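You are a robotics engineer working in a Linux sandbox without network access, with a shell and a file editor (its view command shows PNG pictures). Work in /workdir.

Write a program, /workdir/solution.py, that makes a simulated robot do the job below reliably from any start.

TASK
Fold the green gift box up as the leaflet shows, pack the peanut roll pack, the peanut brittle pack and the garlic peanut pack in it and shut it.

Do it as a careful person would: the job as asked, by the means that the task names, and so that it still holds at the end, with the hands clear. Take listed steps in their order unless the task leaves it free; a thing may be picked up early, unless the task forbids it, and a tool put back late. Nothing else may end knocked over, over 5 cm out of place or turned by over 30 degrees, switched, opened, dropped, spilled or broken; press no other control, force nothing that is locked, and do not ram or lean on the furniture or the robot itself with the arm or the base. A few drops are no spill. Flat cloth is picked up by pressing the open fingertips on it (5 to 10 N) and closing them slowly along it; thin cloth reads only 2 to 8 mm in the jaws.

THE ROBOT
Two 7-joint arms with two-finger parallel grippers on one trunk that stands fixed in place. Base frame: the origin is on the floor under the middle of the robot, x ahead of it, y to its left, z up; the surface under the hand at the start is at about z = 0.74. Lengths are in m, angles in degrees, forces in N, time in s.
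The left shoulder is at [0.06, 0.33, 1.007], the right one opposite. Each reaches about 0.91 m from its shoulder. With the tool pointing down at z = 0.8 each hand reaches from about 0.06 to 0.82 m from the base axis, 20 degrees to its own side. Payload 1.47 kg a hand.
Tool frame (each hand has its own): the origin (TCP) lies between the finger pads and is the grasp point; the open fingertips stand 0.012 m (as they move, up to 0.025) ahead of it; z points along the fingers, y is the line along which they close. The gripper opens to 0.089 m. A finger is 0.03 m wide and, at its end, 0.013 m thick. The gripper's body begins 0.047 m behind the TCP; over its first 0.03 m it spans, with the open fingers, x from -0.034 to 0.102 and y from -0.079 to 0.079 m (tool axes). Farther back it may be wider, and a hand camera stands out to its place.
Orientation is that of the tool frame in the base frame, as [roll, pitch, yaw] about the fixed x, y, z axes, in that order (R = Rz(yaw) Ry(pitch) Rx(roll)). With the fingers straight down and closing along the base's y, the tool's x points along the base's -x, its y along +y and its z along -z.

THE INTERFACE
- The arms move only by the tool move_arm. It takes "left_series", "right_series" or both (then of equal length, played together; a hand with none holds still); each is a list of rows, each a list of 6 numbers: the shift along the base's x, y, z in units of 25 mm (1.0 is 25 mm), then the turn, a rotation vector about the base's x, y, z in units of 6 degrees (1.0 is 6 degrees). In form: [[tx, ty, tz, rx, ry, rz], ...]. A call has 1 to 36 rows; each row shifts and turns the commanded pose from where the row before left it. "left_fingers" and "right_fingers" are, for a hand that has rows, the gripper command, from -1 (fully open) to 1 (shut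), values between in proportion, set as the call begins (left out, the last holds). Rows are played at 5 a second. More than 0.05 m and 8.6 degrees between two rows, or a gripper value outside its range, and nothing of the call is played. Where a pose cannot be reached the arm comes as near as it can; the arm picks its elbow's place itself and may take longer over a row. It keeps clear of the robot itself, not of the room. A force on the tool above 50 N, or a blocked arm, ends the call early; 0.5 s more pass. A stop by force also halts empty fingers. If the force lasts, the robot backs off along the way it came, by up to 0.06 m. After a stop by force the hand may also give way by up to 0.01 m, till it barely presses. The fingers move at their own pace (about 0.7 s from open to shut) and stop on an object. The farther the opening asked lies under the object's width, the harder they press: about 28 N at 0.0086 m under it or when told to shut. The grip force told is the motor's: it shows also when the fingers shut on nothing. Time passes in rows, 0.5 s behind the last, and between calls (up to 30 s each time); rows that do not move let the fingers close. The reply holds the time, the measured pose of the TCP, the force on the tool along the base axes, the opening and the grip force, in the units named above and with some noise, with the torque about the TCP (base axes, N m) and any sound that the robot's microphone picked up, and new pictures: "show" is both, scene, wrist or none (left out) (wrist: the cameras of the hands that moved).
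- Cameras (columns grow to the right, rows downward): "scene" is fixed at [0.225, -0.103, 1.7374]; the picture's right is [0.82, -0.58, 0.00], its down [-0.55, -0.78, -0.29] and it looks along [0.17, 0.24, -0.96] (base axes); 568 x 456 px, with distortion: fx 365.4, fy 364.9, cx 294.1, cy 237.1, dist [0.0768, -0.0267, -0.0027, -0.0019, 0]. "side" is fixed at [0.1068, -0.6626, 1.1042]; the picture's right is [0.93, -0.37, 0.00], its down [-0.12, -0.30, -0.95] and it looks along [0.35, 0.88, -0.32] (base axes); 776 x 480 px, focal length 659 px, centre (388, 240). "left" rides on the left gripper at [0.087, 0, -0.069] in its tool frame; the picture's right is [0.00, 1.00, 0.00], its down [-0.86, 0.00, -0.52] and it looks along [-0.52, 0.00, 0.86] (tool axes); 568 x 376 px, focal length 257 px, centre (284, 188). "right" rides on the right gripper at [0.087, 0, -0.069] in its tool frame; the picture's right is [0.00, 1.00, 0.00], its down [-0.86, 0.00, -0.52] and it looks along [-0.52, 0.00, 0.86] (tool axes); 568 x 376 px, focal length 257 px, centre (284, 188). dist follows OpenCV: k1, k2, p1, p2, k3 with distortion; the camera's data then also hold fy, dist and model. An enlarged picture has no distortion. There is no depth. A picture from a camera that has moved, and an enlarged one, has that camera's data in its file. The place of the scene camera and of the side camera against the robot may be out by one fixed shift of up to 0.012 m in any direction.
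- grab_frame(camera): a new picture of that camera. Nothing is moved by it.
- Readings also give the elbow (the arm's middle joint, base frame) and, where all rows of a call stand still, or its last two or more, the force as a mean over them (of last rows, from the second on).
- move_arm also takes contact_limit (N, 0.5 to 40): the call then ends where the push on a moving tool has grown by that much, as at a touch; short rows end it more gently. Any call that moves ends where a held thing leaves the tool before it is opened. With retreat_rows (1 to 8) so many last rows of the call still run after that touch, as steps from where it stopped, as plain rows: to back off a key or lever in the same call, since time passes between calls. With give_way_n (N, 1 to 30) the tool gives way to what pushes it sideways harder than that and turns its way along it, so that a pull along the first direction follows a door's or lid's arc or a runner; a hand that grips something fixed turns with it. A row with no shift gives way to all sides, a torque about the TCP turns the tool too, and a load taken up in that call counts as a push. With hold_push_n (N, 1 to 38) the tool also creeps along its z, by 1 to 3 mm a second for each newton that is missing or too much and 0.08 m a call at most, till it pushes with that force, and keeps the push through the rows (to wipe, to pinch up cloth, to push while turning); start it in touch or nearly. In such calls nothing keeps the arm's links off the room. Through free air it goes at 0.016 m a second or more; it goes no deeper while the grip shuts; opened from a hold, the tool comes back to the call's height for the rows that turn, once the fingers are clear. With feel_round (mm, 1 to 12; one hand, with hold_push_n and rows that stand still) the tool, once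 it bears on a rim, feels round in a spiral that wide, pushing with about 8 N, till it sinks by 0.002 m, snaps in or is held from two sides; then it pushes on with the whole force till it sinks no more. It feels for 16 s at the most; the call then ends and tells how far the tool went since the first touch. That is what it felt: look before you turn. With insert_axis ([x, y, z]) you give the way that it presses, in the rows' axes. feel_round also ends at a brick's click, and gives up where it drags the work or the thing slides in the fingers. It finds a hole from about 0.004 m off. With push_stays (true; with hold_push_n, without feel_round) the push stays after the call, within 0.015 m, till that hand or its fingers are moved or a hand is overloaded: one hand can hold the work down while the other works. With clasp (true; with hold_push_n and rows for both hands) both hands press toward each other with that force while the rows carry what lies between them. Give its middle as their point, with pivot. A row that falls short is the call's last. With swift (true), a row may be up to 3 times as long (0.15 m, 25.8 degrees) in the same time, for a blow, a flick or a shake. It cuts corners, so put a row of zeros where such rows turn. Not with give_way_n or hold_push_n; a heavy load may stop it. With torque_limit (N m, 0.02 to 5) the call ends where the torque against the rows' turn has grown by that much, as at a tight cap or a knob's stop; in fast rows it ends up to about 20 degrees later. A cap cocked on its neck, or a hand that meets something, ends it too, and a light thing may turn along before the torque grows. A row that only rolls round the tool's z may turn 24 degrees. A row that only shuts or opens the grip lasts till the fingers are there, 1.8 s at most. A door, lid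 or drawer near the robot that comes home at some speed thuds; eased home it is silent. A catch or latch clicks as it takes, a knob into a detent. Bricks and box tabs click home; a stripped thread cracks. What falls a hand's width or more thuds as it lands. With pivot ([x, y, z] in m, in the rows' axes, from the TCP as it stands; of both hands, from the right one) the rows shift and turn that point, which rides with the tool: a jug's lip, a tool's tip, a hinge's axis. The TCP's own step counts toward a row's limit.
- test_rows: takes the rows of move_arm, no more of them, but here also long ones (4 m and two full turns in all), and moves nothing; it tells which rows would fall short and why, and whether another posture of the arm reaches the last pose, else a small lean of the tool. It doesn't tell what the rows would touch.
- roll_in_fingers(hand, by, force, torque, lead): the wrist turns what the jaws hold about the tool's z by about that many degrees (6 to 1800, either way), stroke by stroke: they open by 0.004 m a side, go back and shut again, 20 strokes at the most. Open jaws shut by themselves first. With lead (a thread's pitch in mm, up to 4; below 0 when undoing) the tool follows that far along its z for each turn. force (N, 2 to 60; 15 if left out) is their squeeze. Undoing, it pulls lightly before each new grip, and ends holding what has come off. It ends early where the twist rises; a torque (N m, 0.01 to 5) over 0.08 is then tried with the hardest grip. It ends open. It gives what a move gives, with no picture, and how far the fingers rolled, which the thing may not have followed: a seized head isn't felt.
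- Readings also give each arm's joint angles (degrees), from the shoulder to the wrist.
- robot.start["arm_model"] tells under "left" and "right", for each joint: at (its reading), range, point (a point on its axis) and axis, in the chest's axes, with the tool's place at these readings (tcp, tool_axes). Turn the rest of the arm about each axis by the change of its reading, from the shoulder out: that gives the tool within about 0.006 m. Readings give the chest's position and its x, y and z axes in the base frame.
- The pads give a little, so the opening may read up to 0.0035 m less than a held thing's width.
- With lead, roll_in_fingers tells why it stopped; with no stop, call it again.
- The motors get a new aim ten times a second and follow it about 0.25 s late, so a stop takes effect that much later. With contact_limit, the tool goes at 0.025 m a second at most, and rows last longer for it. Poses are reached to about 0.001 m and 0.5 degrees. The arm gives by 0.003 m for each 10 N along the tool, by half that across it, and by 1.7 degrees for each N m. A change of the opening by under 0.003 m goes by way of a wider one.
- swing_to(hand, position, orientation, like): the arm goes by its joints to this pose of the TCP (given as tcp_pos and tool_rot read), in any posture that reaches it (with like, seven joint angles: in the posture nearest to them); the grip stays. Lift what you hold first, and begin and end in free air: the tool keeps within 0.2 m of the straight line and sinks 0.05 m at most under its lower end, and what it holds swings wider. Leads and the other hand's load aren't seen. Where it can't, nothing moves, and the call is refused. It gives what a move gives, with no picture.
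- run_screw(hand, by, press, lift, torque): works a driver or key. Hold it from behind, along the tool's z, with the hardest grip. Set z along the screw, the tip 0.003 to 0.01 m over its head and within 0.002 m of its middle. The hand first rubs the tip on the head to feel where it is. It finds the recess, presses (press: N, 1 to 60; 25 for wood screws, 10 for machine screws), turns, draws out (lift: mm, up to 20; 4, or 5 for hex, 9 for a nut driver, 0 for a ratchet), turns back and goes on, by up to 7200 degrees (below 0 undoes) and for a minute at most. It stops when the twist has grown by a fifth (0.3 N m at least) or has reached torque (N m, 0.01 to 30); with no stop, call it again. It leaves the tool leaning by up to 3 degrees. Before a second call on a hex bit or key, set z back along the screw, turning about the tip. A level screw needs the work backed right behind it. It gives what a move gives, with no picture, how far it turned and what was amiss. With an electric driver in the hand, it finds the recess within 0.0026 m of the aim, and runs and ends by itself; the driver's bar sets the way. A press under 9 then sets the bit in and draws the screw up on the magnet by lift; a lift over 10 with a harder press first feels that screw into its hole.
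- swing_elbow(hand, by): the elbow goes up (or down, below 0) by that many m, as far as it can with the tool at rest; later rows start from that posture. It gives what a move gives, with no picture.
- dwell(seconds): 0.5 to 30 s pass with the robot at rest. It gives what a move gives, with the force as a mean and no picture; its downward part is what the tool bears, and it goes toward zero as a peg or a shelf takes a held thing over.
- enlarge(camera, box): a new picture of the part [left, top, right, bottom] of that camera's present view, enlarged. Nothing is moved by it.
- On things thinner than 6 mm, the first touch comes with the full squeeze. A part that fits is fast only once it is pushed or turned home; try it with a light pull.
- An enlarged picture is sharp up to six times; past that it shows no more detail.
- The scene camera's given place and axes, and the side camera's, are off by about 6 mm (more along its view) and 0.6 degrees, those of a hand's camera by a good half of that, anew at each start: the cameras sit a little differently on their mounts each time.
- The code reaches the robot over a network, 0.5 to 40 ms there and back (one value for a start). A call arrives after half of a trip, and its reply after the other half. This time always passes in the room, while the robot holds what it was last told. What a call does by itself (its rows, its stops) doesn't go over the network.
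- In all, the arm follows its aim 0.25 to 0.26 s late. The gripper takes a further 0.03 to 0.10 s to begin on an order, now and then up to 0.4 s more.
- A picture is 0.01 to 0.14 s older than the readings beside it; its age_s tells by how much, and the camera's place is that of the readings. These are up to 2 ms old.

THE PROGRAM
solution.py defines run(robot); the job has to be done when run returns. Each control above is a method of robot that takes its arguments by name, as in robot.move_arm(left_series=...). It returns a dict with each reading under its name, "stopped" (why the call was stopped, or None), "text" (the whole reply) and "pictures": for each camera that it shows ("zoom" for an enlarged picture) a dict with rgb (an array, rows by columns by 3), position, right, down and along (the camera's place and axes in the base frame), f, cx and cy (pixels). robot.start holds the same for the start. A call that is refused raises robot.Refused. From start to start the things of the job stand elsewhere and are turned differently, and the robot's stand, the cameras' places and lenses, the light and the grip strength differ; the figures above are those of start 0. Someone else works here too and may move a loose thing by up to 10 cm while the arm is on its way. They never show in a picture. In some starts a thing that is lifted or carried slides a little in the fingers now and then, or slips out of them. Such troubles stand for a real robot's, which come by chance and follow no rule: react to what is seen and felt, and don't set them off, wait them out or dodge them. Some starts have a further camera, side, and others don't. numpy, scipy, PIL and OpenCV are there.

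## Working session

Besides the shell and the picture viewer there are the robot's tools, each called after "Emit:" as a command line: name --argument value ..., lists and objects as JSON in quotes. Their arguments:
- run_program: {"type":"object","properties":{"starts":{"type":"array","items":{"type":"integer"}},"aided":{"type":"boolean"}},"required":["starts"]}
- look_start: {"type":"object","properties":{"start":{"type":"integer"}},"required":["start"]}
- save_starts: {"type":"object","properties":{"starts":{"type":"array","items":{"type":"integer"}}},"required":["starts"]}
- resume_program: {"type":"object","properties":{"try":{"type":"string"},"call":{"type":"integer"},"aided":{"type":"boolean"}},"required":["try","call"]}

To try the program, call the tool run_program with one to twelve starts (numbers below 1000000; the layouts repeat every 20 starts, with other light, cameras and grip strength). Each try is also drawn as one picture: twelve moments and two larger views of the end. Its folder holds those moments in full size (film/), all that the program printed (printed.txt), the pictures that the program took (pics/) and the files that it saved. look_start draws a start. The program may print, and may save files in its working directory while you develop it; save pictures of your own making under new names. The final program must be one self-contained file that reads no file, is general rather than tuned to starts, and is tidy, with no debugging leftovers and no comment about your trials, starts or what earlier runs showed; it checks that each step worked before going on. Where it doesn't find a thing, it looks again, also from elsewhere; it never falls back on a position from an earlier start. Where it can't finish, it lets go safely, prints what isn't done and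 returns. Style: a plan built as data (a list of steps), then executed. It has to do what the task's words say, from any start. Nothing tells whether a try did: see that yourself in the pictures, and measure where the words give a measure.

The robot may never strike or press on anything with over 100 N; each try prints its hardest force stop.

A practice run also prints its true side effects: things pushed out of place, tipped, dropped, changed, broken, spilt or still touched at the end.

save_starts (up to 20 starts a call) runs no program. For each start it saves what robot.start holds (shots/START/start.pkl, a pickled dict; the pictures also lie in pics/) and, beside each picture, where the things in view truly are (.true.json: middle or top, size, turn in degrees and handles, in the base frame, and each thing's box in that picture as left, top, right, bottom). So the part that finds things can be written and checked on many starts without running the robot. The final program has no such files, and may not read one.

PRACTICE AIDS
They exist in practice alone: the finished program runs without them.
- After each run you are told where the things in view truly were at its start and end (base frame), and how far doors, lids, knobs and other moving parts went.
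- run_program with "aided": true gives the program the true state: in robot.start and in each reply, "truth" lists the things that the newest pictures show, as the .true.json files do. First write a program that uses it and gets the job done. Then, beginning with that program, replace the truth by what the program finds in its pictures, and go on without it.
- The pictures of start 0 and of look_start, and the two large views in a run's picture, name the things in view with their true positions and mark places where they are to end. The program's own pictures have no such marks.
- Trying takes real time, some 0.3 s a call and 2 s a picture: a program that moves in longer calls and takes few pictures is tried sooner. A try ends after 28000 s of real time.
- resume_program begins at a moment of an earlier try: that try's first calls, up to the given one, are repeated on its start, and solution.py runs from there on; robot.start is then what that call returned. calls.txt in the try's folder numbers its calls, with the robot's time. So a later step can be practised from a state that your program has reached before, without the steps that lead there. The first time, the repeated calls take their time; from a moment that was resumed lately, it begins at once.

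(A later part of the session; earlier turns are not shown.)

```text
truly, parts that move: green gift box front wall turns from 90 (shut) to 0 (open) degrees: 0 at the start, 0 to 148.9 on the way, 90.9 at the end; green gift box back wall turns from 90 (shut) to 0 (open) degrees: -0 at the start, -0.1 to 151.3 on the way, 86.3 at the end; green gift box right outer wall turns from 90 (shut) to 0 (open) degrees: -0 at the start, -0.5 to 90.4 on the way, 89.6 at the end; green gift box right front ear turns from 90 (shut) to 0 (open) degrees: -0 at the start, -10 to 152.8 on the way, 89.5 at the end; green gift box right back ear turns from 90 (shut) to 0 (open) degrees: 0 at the start, -13.6 to 151.8 on the way, 89.4 at the end; green gift box left outer wall turns from 90 (shut) to 0 (open) degrees: -0 at the start, -0.2 to 92.7 on the way, 89.5 at the end; green gift box right wall top turns from 90 (shut) to 0 (open) degrees: 0 at the start, -2.8 to 89.4 on the way, 87.3 at the end; green gift box left front ear turns from 90 (shut) to 0 (open) degrees: -0 at the start, -10 to 148.7 on the way, 89.5 at the end
The box is folded, packed and shut.

start 1027: the program ran to its end; ended at 1102 s after 508 calls; force stops 0; side effects: none; picture: runs/077_start1027/film.png
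truly, at the start (base frame, m): green gift box middle [0.406, 0.18, 0.741], turned -23.0 degrees; peanut roll pack middle [0.347, -0.233, 0.754], turned -42.0 degrees; green gift box inside top [0.407, 0.183, 0.742], turned -23.0 degrees; peanut brittle pack middle [0.405, -0.175, 0.754], turned -45.0 degrees; garlic peanut pack middle [0.462, -0.116, 0.754], turned -48.0 degrees; green gift box back wall middle [0.437, 0.255, 0.741], turned to -0.0 degrees (shut 90.0, open 0.0); green gift box front wall middle [0.374, 0.104, 0.741], turned to 0.0 degrees (shut 90.0, open 0.0); green gift box right outer wall middle [0.518, 0.133, 0.741], turned to -0.0 degrees (shut 90.0, open 0.0); green gift box right back ear middle [0.542, 0.21, 0.741], turned to 0.0 degrees (shut 90.0, open 0.0); green gift box right front ear middle [0.48, 0.062, 0.741], turned to -0.0 degrees (shut 90.0, open 0.0); green gift box right wall top middle [0.547, 0.121, 0.741], turned to 0.0 degrees (shut 90.0, open 0.0); green gift box left outer wall middle [0.293, 0.226, 0.741], turned to -0.0 degrees (shut 90.0, open 0.0); green gift box left back ear middle [0.331, 0.298, 0.741], turned to 0.0 degrees (shut 90.0, open 0.0); green gift box right inner wall middle [0.575, 0.109, 0.741], turned to 0.0 degrees (shut 90.0, open 0.0); green gift box lid middle [0.468, 0.33, 0.741], turned to -0.0 degrees (shut 90.0, open 0.0); green gift box left front ear middle [0.269, 0.149, 0.741], turned to -0.0 degrees (shut 90.0, open 0.0)
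truly, at the end (base frame, m): green gift box middle [0.487, 0.109, 0.741], turned -78.0 degrees; peanut roll pack middle [0.484, 0.168, 0.752], turned -170.0 degrees; green gift box inside top [0.49, 0.11, 0.742], turned -78.0 degrees; peanut brittle pack middle [0.492, 0.128, 0.752], turned -170.0 degrees; garlic peanut pack middle [0.506, 0.065, 0.752], turned 12.0 degrees; green gift box left wall top middle [0.468, 0.199, 0.798], turned to 86.8 degrees (shut 90.0, open 0.0); gift box leaflet middle [0.761, 0.247, 0.873], turned -86.0 degrees; green gift box right wall top middle [0.505, 0.02, 0.798], turned to 85.9 degrees (shut 90.0, open 0.0); green gift box left back ear middle [0.5, 0.205, 0.77], turned to 89.4 degrees (shut 90.0, open 0.0); green gift box lid middle [0.492, 0.11, 0.796], turned to 97.0 degrees (shut 90.0, open 0.0); green gift box left lid wing middle [0.474, 0.194, 0.774], turned to 89.0 degrees (shut 90.0, open 0.0); green gift box front wall middle [0.434, 0.098, 0.769], turned to 89.0 degrees (shut 90.0, open 0.0); green gift box left inner wall middle [0.469, 0.196, 0.77], turned to 92.4 degrees (shut 90.0, open 0.0); green gift box left outer wall middle [0.467, 0.201, 0.77], turned to 89.5 degrees (shut 90.0, open 0.0); green gift box tuck flap middle [0.439, 0.099, 0.768], turned to 82.0 degrees (shut 90.0, open 0.0); green gift box back wall middle [0.541, 0.121, 0.77], turned to 85.2 degrees (shut 90.0, open 0.0)
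truly, parts that move: green gift box back wall turns from 90 (shut) to 0 (open) degrees: -0 at the start, -0.1 to 150.2 on the way, 85.2 at the end; green gift box front wall turns from 90 (shut) to 0 (open) degrees: 0 at the start, 0 to 151.2 on the way, 89 at the end; green gift box right outer wall turns from 90 (shut) to 0 (open) degrees: -0 at the start, -2.9 to 90.5 on the way, 89.6 at the end; green gift box right back ear turns from 90 (shut) to 0 (open) degrees: 0 at the start, -11.8 to 150 on the way, 89.4 at the end; green gift box right front ear turns from 90 (shut) to 0 (open) degrees: -0 at the start, -12.5 to 146.4 on the way, 89.5 at the end; green gift box right wall top turns from 90 (shut) to 0 (open) degrees: 0 at the start, -2.9 to 88.4 on the way, 85.9 at the end; green gift box left outer wall turns from 90 (shut) to 0 (open) degrees: -0 at the start, -0.1 to 92.7 on the way, 89.5 at the end; green gift box left back ear turns from 90 (shut) to 0 (open) degrees: 0 at the start, -11.8 to 150.8 on the way, 89.4 at the end
The box is folded, packed and shut.

start 1028: the program ran to its end; ended at 1051 s after 486 calls; force stops 0; side effects: none; picture: runs/077_start1028/film.png
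truly, at the start (base frame, m): green gift box middle [0.563, 0.14, 0.741], turned -26.0 degrees; peanut roll pack middle [0.61, -0.249, 0.754], turned 152.0 degrees; green gift box inside top [0.564, 0.144, 0.742], turned -26.0 degrees; peanut brittle pack middle [0.569, -0.32, 0.754], turned 149.0 degrees; garlic peanut pack middle [0.527, -0.391, 0.754], turned 146.0 degrees; green gift box left front ear middle [0.425, 0.118, 0.741], turned to -0.0 degrees (shut 90.0, open 0.0); green gift box left outer wall middle [0.453, 0.194, 0.741], turned to -0.0 degrees (shut 90.0, open 0.0); green gift box left wall top middle [0.426, 0.208, 0.741], turned to 0.0 degrees (shut 90.0, open 0.0); green gift box left inner wall middle [0.398, 0.221, 0.741], turned to 0.0 degrees (shut 90.0, open 0.0); green gift box front wall middle [0.527, 0.067, 0.741], turned to 0.0 degrees (shut 90.0, open 0.0); snack tray middle [0.569, -0.32, 0.746], turned 150.0 degrees; green gift box left back ear middle [0.496, 0.263, 0.741], turned to 0.0 degrees (shut 90.0, open 0.0); green gift box back wall middle [0.599, 0.214, 0.741], turned to -0.0 degrees (shut 90.0, open 0.0); green gift box right front ear middle [0.63, 0.017, 0.741], turned to -0.0 degrees (shut 90.0, open 0.0); green gift box left lid wing middle [0.54, 0.334, 0.741], turned to 0.0 degrees (shut 90.0, open 0.0); green gift box right outer wall middle [0.672, 0.086, 0.741], turned to -0.0 degrees (shut 90.0, open 0.0)
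truly, at the end (base frame, m): green gift box middle [0.466, 0.049, 0.741], turned -84.0 degrees; peanut roll pack middle [0.467, 0.103, 0.752], turned -175.0 degrees; green gift box inside top [0.47, 0.049, 0.742], turned -84.0 degrees; peanut brittle pack middle [0.467, 0.061, 0.752], turned -174.0 degrees; garlic peanut pack middle [0.476, 0.004, 0.752], turned -175.0 degrees; green gift box left wall top middle [0.456, 0.14, 0.798], turned to 86.7 degrees (shut 90.0, open 0.0); green gift box right wall top middle [0.475, -0.042, 0.798], turned to 85.1 degrees (shut 90.0, open 0.0); green gift box left back ear middle [0.488, 0.143, 0.769], turned to 89.4 degrees (shut 90.0, open 0.0); green gift box left lid wing middle [0.461, 0.134, 0.775], turned to 90.7 degrees (shut 90.0, open 0.0); green gift box lid middle [0.47, 0.049, 0.796], turned to 95.5 degrees (shut 90.0, open 0.0); green gift box left inner wall middle [0.457, 0.137, 0.77], turned to 92.6 degrees (shut 90.0, open 0.0); green gift box left outer wall middle [0.456, 0.142, 0.77], turned to 89.5 degrees (shut 90.0, open 0.0); green gift box front wall middle [0.411, 0.043, 0.769], turned to 88.2 degrees (shut 90.0, open 0.0); green gift box tuck flap middle [0.416, 0.044, 0.768], turned to 83.6 degrees (shut 90.0, open 0.0); green gift box right front ear middle [0.444, -0.045, 0.769], turned to 89.5 degrees (shut 90.0, open 0.0); green gift box right lid wing middle [0.478, -0.035, 0.775], turned to 91.7 degrees (shut 90.0, open 0.0)
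truly, parts that move: green gift box left front ear turns from 90 (shut) to 0 (open) degrees: -0 at the start, -9.1 to 147.3 on the way, 89.5 at the end; green gift box left outer wall turns from 90 (shut) to 0 (open) degrees: -0 at the start, -0.2 to 92.9 on the way, 89.5 at the end; green gift box left wall top turns from 90 (shut) to 0 (open) degrees: 0 at the start, -2.9 to 88.2 on the way, 86.7 at the end; green gift box left inner wall turns from 90 (shut) to 0 (open) degrees: 0 at the start, 0 to 138.3 on the way, 92.6 at the end; green gift box front wall turns from 90 (shut) to 0 (open) degrees: 0 at the start, 0 to 148.7 on the way, 88.2 at the end; green gift box left back ear turns from 90 (shut) to 0 (open) degrees: 0 at the start, -11.5 to 147.4 on the way, 89.4 at the end; green gift box back wall turns from 90 (shut) to 0 (open) degrees: -0 at the start, -0.1 to 149.5 on the way, 86.7 at the end; green gift box right front ear turns from 90 (shut) to 0 (open) degrees: -0 at the start, -9.1 to 151.3 on the way, 89.5 at the end
The box is folded, packed and shut.

start 1029: the program ran to its end; ended at 1062 s after 486 calls; force stops 0; side effects: none; picture: runs/077_start1029/film.png
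truly, at the start (base frame, m): green gift box middle [0.54, 0.117, 0.741], turned -52.0 degrees; peanut roll pack middle [0.665, -0.211, 0.754], turned -173.0 degrees; green gift box inside top [0.543, 0.12, 0.742], turned -52.0 degrees; peanut brittle pack middle [0.672, -0.293, 0.754], turned -176.0 degrees; garlic peanut pack middle [0.678, -0.374, 0.754], turned -179.0 degrees; green gift box left front ear middle [0.406, 0.157, 0.741], turned to -0.0 degrees (shut 90.0, open 0.0); green gift box left outer wall middle [0.464, 0.213, 0.741], turned to -0.0 degrees (shut 90.0, open 0.0); green gift box left wall top middle [0.445, 0.237, 0.741], turned to 0.0 degrees (shut 90.0, open 0.0); green gift box front wall middle [0.476, 0.067, 0.741], turned to 0.0 degrees (shut 90.0, open 0.0); green gift box left inner wall middle [0.426, 0.261, 0.741], turned to 0.0 degrees (shut 90.0, open 0.0); green gift box left back ear middle [0.532, 0.257, 0.741], turned to 0.0 degrees (shut 90.0, open 0.0); green gift box back wall middle [0.604, 0.168, 0.741], turned to -0.0 degrees (shut 90.0, open 0.0); green gift box right front ear middle [0.548, -0.022, 0.741], turned to -0.0 degrees (shut 90.0, open 0.0); green gift box left lid wing middle [0.602, 0.303, 0.741], turned to 0.0 degrees (shut 90.0, open 0.0); green gift box right outer wall middle [0.615, 0.022, 0.741], turned to -0.0 degrees (shut 90.0, open 0.0); green gift box lid middle [0.667, 0.219, 0.741], turned to -0.0 degrees (shut 90.0, open 0.0)
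truly, at the end (base frame, m): green gift box middle [0.47, 0.054, 0.741], turned -85.0 degrees; peanut roll pack middle [0.472, 0.107, 0.752], turned -176.0 degrees; green gift box inside top [0.474, 0.054, 0.742], turned -85.0 degrees; peanut brittle pack middle [0.475, 0.067, 0.752], turned -177.0 degrees; garlic peanut pack middle [0.48, 0.008, 0.752], turned -176.0 degrees; green gift box left wall top middle [0.463, 0.145, 0.798], turned to 86.5 degrees (shut 90.0, open 0.0); green gift box right wall top middle [0.478, -0.037, 0.798], turned to 85.4 degrees (shut 90.0, open 0.0); green gift box left back ear middle [0.495, 0.147, 0.77], turned to 89.4 degrees (shut 90.0, open 0.0); green gift box left lid wing middle [0.467, 0.139, 0.776], turned to 90.1 degrees (shut 90.0, open 0.0); green gift box lid middle [0.476, 0.054, 0.797], turned to 95.0 degrees (shut 90.0, open 0.0); green gift box left inner wall middle [0.463, 0.142, 0.77], turned to 92.8 degrees (shut 90.0, open 0.0); green gift box left outer wall middle [0.462, 0.147, 0.77], turned to 89.5 degrees (shut 90.0, open 0.0); green gift box tuck flap middle [0.421, 0.05, 0.771], turned to 83.8 degrees (shut 90.0, open 0.0); green gift box right front ear middle [0.446, -0.04, 0.769], turned to 89.4 degrees (shut 90.0, open 0.0); green gift box front wall middle [0.415, 0.049, 0.769], turned to 86.0 degrees (shut 90.0, open 0.0); green gift box right lid wing middle [0.481, -0.03, 0.776], turned to 91.8 degrees (shut 90.0, open 0.0)
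truly, parts that move: green gift box left front ear turns from 90 (shut) to 0 (open) degrees: -0 at the start, -9.2 to 149 on the way, 89.4 at the end; green gift box left outer wall turns from 90 (shut) to 0 (open) degrees: -0 at the start, -0.1 to 92.9 on the way, 89.5 at the end; green gift box left wall top turns from 90 (shut) to 0 (open) degrees: 0 at the start, -3 to 88 on the way, 86.5 at the end; green gift box front wall turns from 90 (shut) to 0 (open) degrees: 0 at the start, 0 to 148.5 on the way, 86 at the end; green gift box left inner wall turns from 90 (shut) to 0 (open) degrees: 0 at the start, 0 to 138.8 on the way, 92.8 at the end; green gift box left back ear turns from 90 (shut) to 0 (open) degrees: 0 at the start, -10.3 to 149.9 on the way, 89.4 at the end; green gift box back wall turns from 90 (shut) to 0 (open) degrees: -0 at the start, -0.1 to 148.6 on the way, 85.7 at the end; green gift box right front ear turns from 90 (shut) to 0 (open) degrees: -0 at the start, -9.2 to 150.2 on the way, 89.4 at the end
The box is folded, packed and shut.

start 1030: the program ran to its end; ended at 1066 s after 481 calls; force stops 0; side effects: none; picture: runs/077_start1030/film.png
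truly, at the start (base frame, m): green gift box middle [0.4, 0.122, 0.741], turned -27.0 degrees; peanut roll pack middle [0.387, -0.169, 0.754], turned -125.0 degrees; green gift box inside top [0.402, 0.126, 0.742], turned -27.0 degrees; peanut brittle pack middle [0.452, -0.219, 0.754], turned -128.0 degrees; garlic peanut pack middle [0.517, -0.269, 0.754], turned -131.0 degrees; green gift box right outer wall middle [0.509, 0.067, 0.741], turned to -0.0 degrees (shut 90.0, open 0.0); green gift box right wall top middle [0.537, 0.053, 0.741], turned to 0.0 degrees (shut 90.0, open 0.0); green gift box right front ear middle [0.466, -0.001, 0.741], turned to -0.0 degrees (shut 90.0, open 0.0); green gift box right back ear middle [0.539, 0.142, 0.741], turned to 0.0 degrees (shut 90.0, open 0.0); green gift box front wall middle [0.363, 0.049, 0.741], turned to 0.0 degrees (shut 90.0, open 0.0); green gift box back wall middle [0.437, 0.196, 0.741], turned to -0.0 degrees (shut 90.0, open 0.0); green gift box right inner wall middle [0.564, 0.04, 0.741], turned to 0.0 degrees (shut 90.0, open 0.0); green gift box right lid wing middle [0.569, 0.221, 0.741], turned to 0.0 degrees (shut 90.0, open 0.0); green gift box lid middle [0.474, 0.268, 0.741], turned to -0.0 degrees (shut 90.0, open 0.0); green gift box left outer wall middle [0.291, 0.177, 0.741], turned to -0.0 degrees (shut 90.0, open 0.0); green gift box left front ear middle [0.262, 0.102, 0.741], turned to -0.0 degrees (shut 90.0, open 0.0)
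truly, at the end (base frame, m): green gift box middle [0.496, 0.028, 0.741], turned -85.0 degrees; peanut roll pack middle [0.496, 0.081, 0.752], turned 6.0 degrees; green gift box inside top [0.5, 0.028, 0.742], turned -85.0 degrees; peanut brittle pack middle [0.498, 0.041, 0.752], turned 6.0 degrees; garlic peanut pack middle [0.503, -0.018, 0.752], turned 3.0 degrees; green gift box left wall top middle [0.487, 0.119, 0.798], turned to 87.9 degrees (shut 90.0, open 0.0); green gift box right wall top middle [0.505, -0.063, 0.798], turned to 84.8 degrees (shut 90.0, open 0.0); gift box leaflet middle [0.772, 0.197, 0.873], turned -91.0 degrees; green gift box lid middle [0.501, 0.028, 0.796], turned to 96.6 degrees (shut 90.0, open 0.0); green gift box left back ear middle [0.519, 0.122, 0.77], turned to 89.4 degrees (shut 90.0, open 0.0); green gift box left lid wing middle [0.493, 0.112, 0.775], turned to 91.9 degrees (shut 90.0, open 0.0); green gift box front wall middle [0.441, 0.023, 0.769], turned to 87.3 degrees (shut 90.0, open 0.0); green gift box right front ear middle [0.473, -0.066, 0.769], turned to 89.4 degrees (shut 90.0, open 0.0); green gift box tuck flap middle [0.447, 0.023, 0.768], turned to 82.3 degrees (shut 90.0, open 0.0); green gift box left outer wall middle [0.487, 0.121, 0.77], turned to 89.5 degrees (shut 90.0, open 0.0); green gift box left inner wall middle [0.488, 0.116, 0.77], turned to 91.4 degrees (shut 90.0, open 0.0)
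truly, parts that move: green gift box right outer wall turns from 90 (shut) to 0 (open) degrees: -0 at the start, -0.5 to 90.5 on the way, 89.5 at the end; green gift box right wall top turns from 90 (shut) to 0 (open) degrees: 0 at the start, -2.9 to 87.7 on the way, 84.8 at the end; green gift box right front ear turns from 90 (shut) to 0 (open) degrees: -0 at the start, -9.9 to 146.3 on the way, 89.4 at the end; green gift box right back ear turns from 90 (shut) to 0 (open) degrees: 0 at the start, -14.8 to 152.7 on the way, 89.4 at the end; green gift box front wall turns from 90 (shut) to 0 (open) degrees: 0 at the start, 0 to 149.1 on the way, 87.3 at the end; green gift box back wall turns from 90 (shut) to 0 (open) degrees: -0 at the start, -0.1 to 151.9 on the way, 85.6 at the end; green gift box right inner wall turns from 90 (shut) to 0 (open) degrees: 0 at the start, 0 to 136.3 on the way, 95.3 at the end; green gift box right lid wing turns from 90 (shut) to 0 (open) degrees: 0 at the start, 0 to 150.8 on the way, 89.9 at the end
The box is folded, packed and shut.

start 1031: the program ran to its end; ended at 1065 s after 496 calls; force stops 0; side effects: none; picture: runs/077_start1031/film.png
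truly, at the start (base frame, m): green gift box middle [0.377, 0.042, 0.741], turned -56.0 degrees; peanut roll pack middle [0.581, -0.271, 0.754], turned 102.0 degrees; green gift box inside top [0.38, 0.044, 0.742], turned -56.0 degrees; peanut brittle pack middle [0.5, -0.286, 0.754], turned 99.0 degrees; garlic peanut pack middle [0.42, -0.301, 0.754], turned 96.0 degrees; green gift box back wall middle [0.445, 0.087, 0.741], turned to -0.0 degrees (shut 90.0, open 0.0); green gift box front wall middle [0.309, -0.003, 0.741], turned to 0.0 degrees (shut 90.0, open 0.0); green gift box right outer wall middle [0.444, -0.06, 0.741], turned to -0.0 degrees (shut 90.0, open 0.0); green gift box right back ear middle [0.507, -0.009, 0.741], turned to 0.0 degrees (shut 90.0, open 0.0); snack tray middle [0.5, -0.286, 0.746], turned 100.0 degrees; green gift box right front ear middle [0.373, -0.098, 0.741], turned to -0.0 degrees (shut 90.0, open 0.0); green gift box right wall top middle [0.461, -0.085, 0.741], turned to 0.0 degrees (shut 90.0, open 0.0); green gift box left outer wall middle [0.309, 0.143, 0.741], turned to -0.0 degrees (shut 90.0, open 0.0); green gift box left back ear middle [0.38, 0.182, 0.741], turned to 0.0 degrees (shut 90.0, open 0.0); green gift box left front ear middle [0.246, 0.093, 0.741], turned to -0.0 degrees (shut 90.0, open 0.0); green gift box lid middle [0.512, 0.132, 0.741], turned to -0.0 degrees (shut 90.0, open 0.0)
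truly, at the end (base frame, m): green gift box middle [0.467, 0.048, 0.741], turned -84.0 degrees; peanut roll pack middle [0.468, 0.1, 0.752], turned -174.0 degrees; green gift box inside top [0.471, 0.049, 0.742], turned -84.0 degrees; peanut brittle pack middle [0.471, 0.06, 0.752], turned -174.0 degrees; garlic peanut pack middle [0.477, 0.002, 0.752], turned 6.0 degrees; green gift box left wall top middle [0.457, 0.139, 0.798], turned to 87.1 degrees (shut 90.0, open 0.0); green gift box right wall top middle [0.477, -0.042, 0.798], turned to 85.2 degrees (shut 90.0, open 0.0); green gift box left back ear middle [0.489, 0.142, 0.769], turned to 89.4 degrees (shut 90.0, open 0.0); green gift box left lid wing middle [0.462, 0.133, 0.775], turned to 90.3 degrees (shut 90.0, open 0.0); green gift box lid middle [0.471, 0.049, 0.796], turned to 95.3 degrees (shut 90.0, open 0.0); green gift box left inner wall middle [0.458, 0.136, 0.77], turned to 92.2 degrees (shut 90.0, open 0.0); green gift box left outer wall middle [0.457, 0.141, 0.77], turned to 89.5 degrees (shut 90.0, open 0.0); green gift box front wall middle [0.414, 0.042, 0.769], turned to 90.9 degrees (shut 90.0, open 0.0); green gift box tuck flap middle [0.418, 0.043, 0.768], turned to 83.9 degrees (shut 90.0, open 0.0); green gift box right front ear middle [0.448, -0.046, 0.768], turned to 89.5 degrees (shut 90.0, open 0.0); green gift box right lid wing middle [0.48, -0.036, 0.775], turned to 89.4 degrees (shut 90.0, open 0.0)
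truly, parts that move: green gift box back wall turns from 90 (shut) to 0 (open) degrees: -0 at the start, -0 to 149.5 on the way, 86.9 at the end; green gift box front wall turns from 90 (shut) to 0 (open) degrees: 0 at the start, 0 to 149 on the way, 90.9 at the end; green gift box right outer wall turns from 90 (shut) to 0 (open) degrees: -0 at the start, -0.4 to 90.5 on the way, 89.6 at the end; green gift box right back ear turns from 90 (shut) to 0 (open) degrees: 0 at the start, -11.6 to 151.5 on the way, 89.5 at the end; green gift box right front ear turns from 90 (shut) to 0 (open) degrees: -0 at the start, -9.7 to 146.8 on the way, 89.5 at the end; green gift box right wall top turns from 90 (shut) to 0 (open) degrees: 0 at the start, -3 to 87.8 on the way, 85.2 at the end; green gift box left outer wall turns from 90 (shut) to 0 (open) degrees: -0 at the start, -0.1 to 93.1 on the way, 89.5 at the end; green gift box left back ear turns from 90 (shut) to 0 (open) degrees: 0 at the start, -11.6 to 150.4 on the way, 89.4 at the end
The box is folded, packed and shut.

start 1032: the program ran to its end; ended at 1117 s after 513 calls; force stops 0; side effects: none; picture: runs/077_start1032/film.png
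truly, at the start (base frame, m): green gift box middle [0.438, 0.211, 0.741], turned 27.0 degrees; peanut roll pack middle [0.51, -0.123, 0.754], turned 129.0 degrees; green gift box inside top [0.436, 0.214, 0.742], turned 27.0 degrees; peanut brittle pack middle [0.445, -0.172, 0.754], turned 126.0 degrees; garlic peanut pack middle [0.38, -0.222, 0.754], turned 123.0 degrees; snack tray middle [0.445, -0.172, 0.746], turned 127.0 degrees; green gift box back wall middle [0.4, 0.284, 0.741], turned to -0.0 degrees (shut 90.0, open 0.0); green gift box left outer wall middle [0.33, 0.155, 0.741], turned to -0.0 degrees (shut 90.0, open 0.0); green gift box front wall middle [0.476, 0.138, 0.741], turned to 0.0 degrees (shut 90.0, open 0.0); green gift box left back ear middle [0.3, 0.229, 0.741], turned to -0.0 degrees (shut 90.0, open 0.0); green gift box left wall top middle [0.303, 0.14, 0.741], turned to 0.0 degrees (shut 90.0, open 0.0); green gift box left front ear middle [0.374, 0.087, 0.741], turned to -0.0 degrees (shut 90.0, open 0.0); green gift box lid middle [0.363, 0.355, 0.741], turned to 0.0 degrees (shut 90.0, open 0.0); green gift box right outer wall middle [0.547, 0.267, 0.741], turned to -0.0 degrees (shut 90.0, open 0.0); green gift box right back ear middle [0.503, 0.335, 0.741], turned to -0.0 degrees (shut 90.0, open 0.0); green gift box left inner wall middle [0.276, 0.126, 0.741], turned to 0.0 degrees (shut 90.0, open 0.0)
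truly, at the end (base frame, m): green gift box middle [0.479, 0.123, 0.741], turned -79.0 degrees; peanut roll pack middle [0.478, 0.178, 0.752], turned -169.0 degrees; green gift box inside top [0.483, 0.124, 0.742], turned -79.0 degrees; peanut brittle pack middle [0.485, 0.138, 0.752], turned -169.0 degrees; garlic peanut pack middle [0.497, 0.077, 0.752], turned 12.0 degrees; green gift box left wall top middle [0.461, 0.213, 0.798], turned to 86.9 degrees (shut 90.0, open 0.0); green gift box right wall top middle [0.497, 0.034, 0.798], turned to 85.5 degrees (shut 90.0, open 0.0); green gift box lid middle [0.483, 0.124, 0.796], turned to 95.1 degrees (shut 90.0, open 0.0); green gift box left back ear middle [0.492, 0.219, 0.769], turned to 89.4 degrees (shut 90.0, open 0.0); green gift box left lid wing middle [0.466, 0.208, 0.775], turned to 89.0 degrees (shut 90.0, open 0.0); green gift box front wall middle [0.427, 0.113, 0.769], turned to 90.6 degrees (shut 90.0, open 0.0); green gift box tuck flap middle [0.43, 0.114, 0.768], turned to 84.1 degrees (shut 90.0, open 0.0); gift box leaflet middle [0.756, 0.345, 0.873], turned -93.0 degrees; green gift box left inner wall middle [0.462, 0.21, 0.77], turned to 92.4 degrees (shut 90.0, open 0.0); green gift box left outer wall middle [0.461, 0.215, 0.77], turned to 89.5 degrees (shut 90.0, open 0.0); green gift box right front ear middle [0.468, 0.028, 0.768], turned to 89.5 degrees (shut 90.0, open 0.0)
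truly, parts that move: green gift box back wall turns from 90 (shut) to 0 (open) degrees: -0 at the start, -0 to 150 on the way, 87.2 at the end; green gift box left outer wall turns from 90 (shut) to 0 (open) degrees: -0 at the start, -0.1 to 93.3 on the way, 89.5 at the end; green gift box front wall turns from 90 (shut) to 0 (open) degrees: 0 at the start, -0.1 to 149.4 on the way, 90.6 at the end; green gift box left back ear turns from 90 (shut) to 0 (open) degrees: -0 at the start, -11.8 to 148.3 on the way, 89.4 at the end; green gift box left wall top turns from 90 (shut) to 0 (open) degrees: 0 at the start, -3 to 88.4 on the way, 86.9 at the end; green gift box left front ear turns from 90 (shut) to 0 (open) degrees: -0 at the start, -10.4 to 148.6 on the way, 89.5 at the end; green gift box lid turns from 90 (shut) to 0 (open) degrees: 0 at the start, -54.4 to 95.1 on the way, 95.1 at the end; green gift box right outer wall turns from 90 (shut) to 0 (open) degrees: -0 at the start, -0.1 to 90.4 on the way, 89.6 at the end
The box is folded, packed and shut.

start 1034: the program ran to its end; ended at 1128 s after 523 calls; force stops 0; side effects: none; picture: runs/077_start1034/film.png
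truly, at the start (base frame, m): green gift box middle [0.393, 0.303, 0.741], turned -46.0 degrees; peanut roll pack middle [0.389, -0.213, 0.754], turned -26.0 degrees; green gift box inside top [0.396, 0.305, 0.742], turned -46.0 degrees; peanut brittle pack middle [0.427, -0.14, 0.754], turned -29.0 degrees; garlic peanut pack middle [0.466, -0.068, 0.754], turned -32.0 degrees; snack tray middle [0.427, -0.14, 0.746], turned -28.0 degrees; green gift box lid middle [0.51, 0.416, 0.741], turned to -0.0 degrees (shut 90.0, open 0.0); green gift box back wall middle [0.452, 0.36, 0.741], turned to -0.0 degrees (shut 90.0, open 0.0); green gift box tuck flap middle [0.566, 0.47, 0.741], turned to -0.0 degrees (shut 90.0, open 0.0); green gift box right lid wing middle [0.585, 0.34, 0.741], turned to 0.0 degrees (shut 90.0, open 0.0); green gift box left lid wing middle [0.437, 0.493, 0.741], turned to 0.0 degrees (shut 90.0, open 0.0); green gift box right back ear middle [0.53, 0.276, 0.741], turned to 0.0 degrees (shut 90.0, open 0.0); green gift box left back ear middle [0.371, 0.441, 0.741], turned to 0.0 degrees (shut 90.0, open 0.0); green gift box right outer wall middle [0.478, 0.215, 0.741], turned to -0.0 degrees (shut 90.0, open 0.0); green gift box left outer wall middle [0.308, 0.391, 0.741], turned to -0.0 degrees (shut 90.0, open 0.0); green gift box right front ear middle [0.414, 0.165, 0.741], turned to -0.0 degrees (shut 90.0, open 0.0)
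truly, at the end (base frame, m): green gift box middle [0.501, 0.132, 0.741], turned -88.0 degrees; peanut roll pack middle [0.508, 0.186, 0.752], turned -179.0 degrees; green gift box inside top [0.505, 0.132, 0.742], turned -88.0 degrees; peanut brittle pack middle [0.51, 0.146, 0.752], turned -178.0 degrees; garlic peanut pack middle [0.511, 0.086, 0.752], turned 2.0 degrees; green gift box left wall top middle [0.497, 0.223, 0.798], turned to 86.3 degrees (shut 90.0, open 0.0); green gift box right wall top middle [0.505, 0.041, 0.798], turned to 85.4 degrees (shut 90.0, open 0.0); green gift box left back ear middle [0.528, 0.224, 0.769], turned to 89.4 degrees (shut 90.0, open 0.0); green gift box lid middle [0.505, 0.132, 0.796], turned to 95.3 degrees (shut 90.0, open 0.0); green gift box left lid wing middle [0.501, 0.217, 0.775], turned to 91.4 degrees (shut 90.0, open 0.0); green gift box right front ear middle [0.471, 0.04, 0.77], turned to 89.4 degrees (shut 90.0, open 0.0); green gift box left inner wall middle [0.497, 0.22, 0.77], turned to 92.9 degrees (shut 90.0, open 0.0); green gift box left outer wall middle [0.497, 0.225, 0.77], turned to 89.5 degrees (shut 90.0, open 0.0); green gift box front wall middle [0.444, 0.13, 0.769], turned to 83.8 degrees (shut 90.0, open 0.0); green gift box tuck flap middle [0.451, 0.13, 0.768], turned to 83.7 degrees (shut 90.0, open 0.0); green gift box right lid wing middle [0.508, 0.047, 0.775], turned to 90.3 degrees (shut 90.0, open 0.0)
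truly, parts that move: green gift box lid turns from 90 (shut) to 0 (open) degrees: -0 at the start, -54.3 to 95.3 on the way, 95.3 at the end; green gift box back wall turns from 90 (shut) to 0 (open) degrees: -0 at the start, -0.1 to 149.9 on the way, 87 at the end; green gift box tuck flap turns from 90 (shut) to 0 (open) degrees: -0 at the start, -38.4 to 133.2 on the way, 83.7 at the end; green gift box right lid wing turns from 90 (shut) to 0 (open) degrees: 0 at the start, 0 to 153.8 on the way, 90.3 at the end; green gift box left lid wing turns from 90 (shut) to 0 (open) degrees: 0 at the start, 0 to 152.9 on the way, 91.4 at the end; green gift box right back ear turns from 90 (shut) to 0 (open) degrees: 0 at the start, -11.8 to 152.9 on the way, 89.4 at the end; green gift box left back ear turns from 90 (shut) to 0 (open) degrees: 0 at the start, -11.8 to 143.6 on the way, 89.4 at the end; green gift box right outer wall turns from 90 (shut) to 0 (open) degrees: -0 at the start, -1.6 to 90.5 on the way, 89.5 at the end
The box is folded, packed and shut.

start 1036: the program ran to its end; ended at 1120 s after 520 calls; force stops 0; side effects: none; picture: runs/077_start1036/film.png
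truly, at the start (base frame, m): green gift box middle [0.371, 0.064, 0.741], turned -79.0 degrees; peanut roll pack middle [0.399, -0.278, 0.754], turned -94.0 degrees; green gift box inside top [0.375, 0.065, 0.742], turned -79.0 degrees; peanut brittle pack middle [0.48, -0.286, 0.754], turned -97.0 degrees; garlic peanut pack middle [0.562, -0.295, 0.754], turned -100.0 degrees; green gift box back wall middle [0.451, 0.081, 0.741], turned to -0.0 degrees (shut 90.0, open 0.0); green gift box lid middle [0.531, 0.096, 0.741], turned to -0.0 degrees (shut 90.0, open 0.0); green gift box right back ear middle [0.472, -0.032, 0.741], turned to 0.0 degrees (shut 90.0, open 0.0); green gift box left back ear middle [0.427, 0.192, 0.741], turned to 0.0 degrees (shut 90.0, open 0.0); green gift box right lid wing middle [0.553, -0.007, 0.741], turned to 0.0 degrees (shut 90.0, open 0.0); green gift box left lid wing middle [0.511, 0.201, 0.741], turned to 0.0 degrees (shut 90.0, open 0.0); green gift box right outer wall middle [0.395, -0.055, 0.741], turned to -0.0 degrees (shut 90.0, open 0.0); green gift box left outer wall middle [0.347, 0.184, 0.741], turned to -0.0 degrees (shut 90.0, open 0.0); green gift box tuck flap middle [0.607, 0.112, 0.741], turned to -0.0 degrees (shut 90.0, open 0.0); green gift box front wall middle [0.291, 0.048, 0.741], turned to 0.0 degrees (shut 90.0, open 0.0); green gift box right wall top middle [0.401, -0.085, 0.741], turned to 0.0 degrees (shut 90.0, open 0.0)
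truly, at the end (base frame, m): green gift box middle [0.474, 0.05, 0.741], turned -83.0 degrees; peanut roll pack middle [0.469, 0.101, 0.752], turned 7.0 degrees; green gift box inside top [0.478, 0.05, 0.742], turned -83.0 degrees; peanut brittle pack middle [0.477, 0.061, 0.752], turned 7.0 degrees; garlic peanut pack middle [0.485, 0.002, 0.752], turned 6.0 degrees; green gift box left wall top middle [0.462, 0.14, 0.798], turned to 86.8 degrees (shut 90.0, open 0.0); green gift box right wall top middle [0.486, -0.041, 0.798], turned to 84.7 degrees (shut 90.0, open 0.0); green gift box left back ear middle [0.494, 0.144, 0.769], turned to 89.4 degrees (shut 90.0, open 0.0); green gift box lid middle [0.479, 0.051, 0.797], turned to 94.8 degrees (shut 90.0, open 0.0); green gift box left lid wing middle [0.467, 0.135, 0.776], turned to 89.6 degrees (shut 90.0, open 0.0); green gift box tuck flap middle [0.425, 0.044, 0.771], turned to 84.0 degrees (shut 90.0, open 0.0); green gift box front wall middle [0.418, 0.043, 0.769], turned to 85.4 degrees (shut 90.0, open 0.0); green gift box right front ear middle [0.453, -0.045, 0.77], turned to 89.4 degrees (shut 90.0, open 0.0); green gift box left inner wall middle [0.462, 0.138, 0.77], turned to 92.5 degrees (shut 90.0, open 0.0); green gift box left outer wall middle [0.462, 0.143, 0.77], turned to 89.5 degrees (shut 90.0, open 0.0); green gift box right lid wing middle [0.489, -0.034, 0.776], turned to 89.2 degrees (shut 90.0, open 0.0)
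truly, parts that move: green gift box back wall turns from 90 (shut) to 0 (open) degrees: -0 at the start, -0.1 to 150.1 on the way, 85.9 at the end; green gift box lid turns from 90 (shut) to 0 (open) degrees: -0 at the start, -54.6 to 96.4 on the way, 94.8 at the end; green gift box right back ear turns from 90 (shut) to 0 (open) degrees: 0 at the start, -12.2 to 151.7 on the way, 89.4 at the end; green gift box left back ear turns from 90 (shut) to 0 (open) degrees: 0 at the start, -12.2 to 144.8 on the way, 89.4 at the end; green gift box right lid wing turns from 90 (shut) to 0 (open) degrees: 0 at the start, 0 to 151.5 on the way, 89.2 at the end; green gift box left lid wing turns from 90 (shut) to 0 (open) degrees: 0 at the start, -1.1 to 150.5 on the way, 89.6 at the end; green gift box right outer wall turns from 90 (shut) to 0 (open) degrees: -0 at the start, -0.1 to 90.4 on the way, 89.5 at the end; green gift box left outer wall turns from 90 (shut) to 0 (open) degrees: -0 at the start, -0.1 to 93.2 on the way, 89.5 at the end
The box is folded, packed and shut.

start 1040: the program ran to its end; ended at 1097 s after 499 calls; force stops 0; side effects: none; picture: runs/077_start1040/film.png
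truly, at the start (base frame, m): green gift box middle [0.473, 0.224, 0.741], turned 19.0 degrees; peanut roll pack middle [0.395, -0.055, 0.754], turned -162.0 degrees; green gift box inside top [0.472, 0.228, 0.742], turned 19.0 degrees; peanut brittle pack middle [0.417, -0.134, 0.754], turned -165.0 degrees; garlic peanut pack middle [0.439, -0.213, 0.754], turned -168.0 degrees; snack tray middle [0.417, -0.134, 0.746], turned -164.0 degrees; green gift box back wall middle [0.446, 0.302, 0.741], turned to -0.0 degrees (shut 90.0, open 0.0); green gift box lid middle [0.419, 0.378, 0.741], turned to -0.0 degrees (shut 90.0, open 0.0); green gift box left back ear middle [0.338, 0.262, 0.741], turned to 0.0 degrees (shut 90.0, open 0.0); green gift box right back ear middle [0.554, 0.338, 0.741], turned to 0.0 degrees (shut 90.0, open 0.0); green gift box left outer wall middle [0.358, 0.184, 0.741], turned to -0.0 degrees (shut 90.0, open 0.0); green gift box front wall middle [0.5, 0.147, 0.741], turned to 0.0 degrees (shut 90.0, open 0.0); green gift box right outer wall middle [0.588, 0.265, 0.741], turned to -0.0 degrees (shut 90.0, open 0.0); green gift box left lid wing middle [0.318, 0.344, 0.741], turned to 0.0 degrees (shut 90.0, open 0.0); green gift box left wall top middle [0.329, 0.173, 0.741], turned to 0.0 degrees (shut 90.0, open 0.0); green gift box right lid wing middle [0.519, 0.414, 0.741], turned to 0.0 degrees (shut 90.0, open 0.0)
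truly, at the end (base frame, m): green gift box middle [0.494, 0.143, 0.741], turned -83.0 degrees; peanut roll pack middle [0.49, 0.195, 0.752], turned 7.0 degrees; green gift box inside top [0.497, 0.143, 0.742], turned -83.0 degrees; peanut brittle pack middle [0.498, 0.155, 0.752], turned 7.0 degrees; garlic peanut pack middle [0.501, 0.097, 0.752], turned 7.0 degrees; green gift box left wall top middle [0.482, 0.233, 0.798], turned to 85.9 degrees (shut 90.0, open 0.0); green gift box right wall top middle [0.505, 0.052, 0.798], turned to 85.0 degrees (shut 90.0, open 0.0); green gift box left back ear middle [0.514, 0.237, 0.77], turned to 89.4 degrees (shut 90.0, open 0.0); green gift box left lid wing middle [0.488, 0.228, 0.775], turned to 90.5 degrees (shut 90.0, open 0.0); green gift box lid middle [0.499, 0.144, 0.796], turned to 96.8 degrees (shut 90.0, open 0.0); green gift box left inner wall middle [0.482, 0.231, 0.77], turned to 93.4 degrees (shut 90.0, open 0.0); green gift box left outer wall middle [0.482, 0.236, 0.77], turned to 89.5 degrees (shut 90.0, open 0.0); green gift box front wall middle [0.439, 0.136, 0.769], turned to 86.4 degrees (shut 90.0, open 0.0); green gift box right front ear middle [0.473, 0.049, 0.769], turned to 89.4 degrees (shut 90.0, open 0.0); green gift box tuck flap middle [0.445, 0.137, 0.768], turned to 82.2 degrees (shut 90.0, open 0.0); green gift box back wall middle [0.549, 0.15, 0.77], turned to 85.5 degrees (shut 90.0, open 0.0)
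truly, parts that move: green gift box back wall turns from 90 (shut) to 0 (open) degrees: -0 at the start, -0.1 to 150.8 on the way, 85.5 at the end; green gift box lid turns from 90 (shut) to 0 (open) degrees: -0 at the start, -54.2 to 96.8 on the way, 96.8 at the end; green gift box left back ear turns from 90 (shut) to 0 (open) degrees: 0 at the start, -12.9 to 149.7 on the way, 89.4 at the end; green gift box right back ear turns from 90 (shut) to 0 (open) degrees: 0 at the start, -12.9 to 150.6 on the way, 89.4 at the end; green gift box left outer wall turns from 90 (shut) to 0 (open) degrees: -0 at the start, -0.1 to 93 on the way, 89.5 at the end; green gift box front wall turns from 90 (shut) to 0 (open) degrees: 0 at the start, -0.1 to 148 on the way, 86.4 at the end; green gift box right outer wall turns from 90 (shut) to 0 (open) degrees: -0 at the start, -1.3 to 90.4 on the way, 89.5 at the end; green gift box left lid wing turns from 90 (shut) to 0 (open) degrees: 0 at the start, -1.5 to 151.6 on the way, 90.5 at the end
The box is folded, packed and shut.
```

```bash
cd /workdir; cp -r dev/n dev/n077; python3 - <<'E'
import cv2,glob,numpy as np
ims=[]
for d in sorted(glob.glob('/workdir/runs/077_start*')):
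    f=sorted(glob.glob(d+'/pics/*_right.png'))[-1]
    a=cv2.imread(f)[80:260,170:410]; a=cv2.resize(a,None,fx=1.3,fy=1.3,interpolation=cv2.INTER_CUBIC); cv2.putText(a,d[-4:],(5,20),0,.6,(255,255,255),2); ims.append(a)
cv2.imwrite('/workdir/v/m.png',np.vstack([np.hstack(ims[i:i+4]) for i in (0,4,8)]))
E
cat dev/n/plantest.py | head -30 | cut -c1-220
```

```text
exec(open('/workdir/dev/n/vt.py').read())
import os
ims=[]; 
for s in map(int,sys.argv[1:]):
    fs=sorted(glob.glob(f'/workdir/runs/0[5-9]*_start{s}/k*survey.pk2'))
    if not fs: continue
    d=load(fs[-1],np.ones(3)); st=d['seen']; room=room_in(free_table(d['views'],st)); im=topview(d['views'],room.feet>0); frame=(st[0],st[1],wrap(st[2]+60)-60)
    def px(P): return np.c_[(.65-P[:,1])/.0035,(.9-P[:,0])/.0035]
    box=dict.fromkeys(HINGES,0.); out=f'{s} {np.round(frame,2)}'; T=0
    for name,stage,upd,c in (('W',WALLS_STAGE,{},(0,0,255)),('S',SIDES_STAGE,dict(front=76,back=76),(255,0,255)),('R',ROLL_STAGE['right'],{'right outer':45},0),('L',ROLL_STAGE['left'],{},0),('P',LID_STAGE,{'left top':88}
        box.update(upd)
        for k in range(3):
            t=time.time(); r=best_carry(room,stage,frame,box,3,[],[]); T=max(T,time.time()-t)
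            if r is None: break
            e,way=r; W=np.array(way); rim=BLANK_RIM if box['back']<30 else BOX_RIM if box['right outer']>30 else WALLS_RIM
            def least(m,pts,W): return min(ndimage.map_coordinates(m,((placed(W,p)-MAP_ORIGIN)/MAP_CELL).T,order=1).min() for p in pts)
            clear=least(room.card,rim,W[1:]) if len(W)>1 else 1
            land=least(room.feet,[x.inside(-.027).point for x in e],np.array([frame])) if e else 1
            frame=way[-1]; out+=' |%s%s %.0f,%.0f,%.0f'%(name,'' if e is None else CLASPS.index(e),frame[0]*100,frame[1]*100,frame[2])+(' gap%.0f'%(clear*1000))*int(clear<.015)+(' land%.0f'%(land*1000))*int(land<.025)
            if e is not None:
                out+=' st%.0f'%max(strain(x.hand,x.inside(0),W).max() for x in e)
                for x in e: cv2.polylines(im,[np.round(px(placed(W,x.inside(0).point))).astype('i4')],False,(0,255,255),1)
        out+=' c%.0f'%stage_cost(room,stage,np.array([frame]))[0]
        if c:
            S=np.r_[frame,[box[h] if name!='P' else 90 for h in HINGES]]
            for poly in np.split(px(CORNERS.at(S)),CORNERS.breaks): cv2.polylines(im,[np.round(poly).astype('i4')],True,c,1)
    print(out,'T%.1f'%T); cv2.putText(im,str(s),(5,20),0,.7,(255,255,255),2); ims.append(im)
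tile(ims,4)
```

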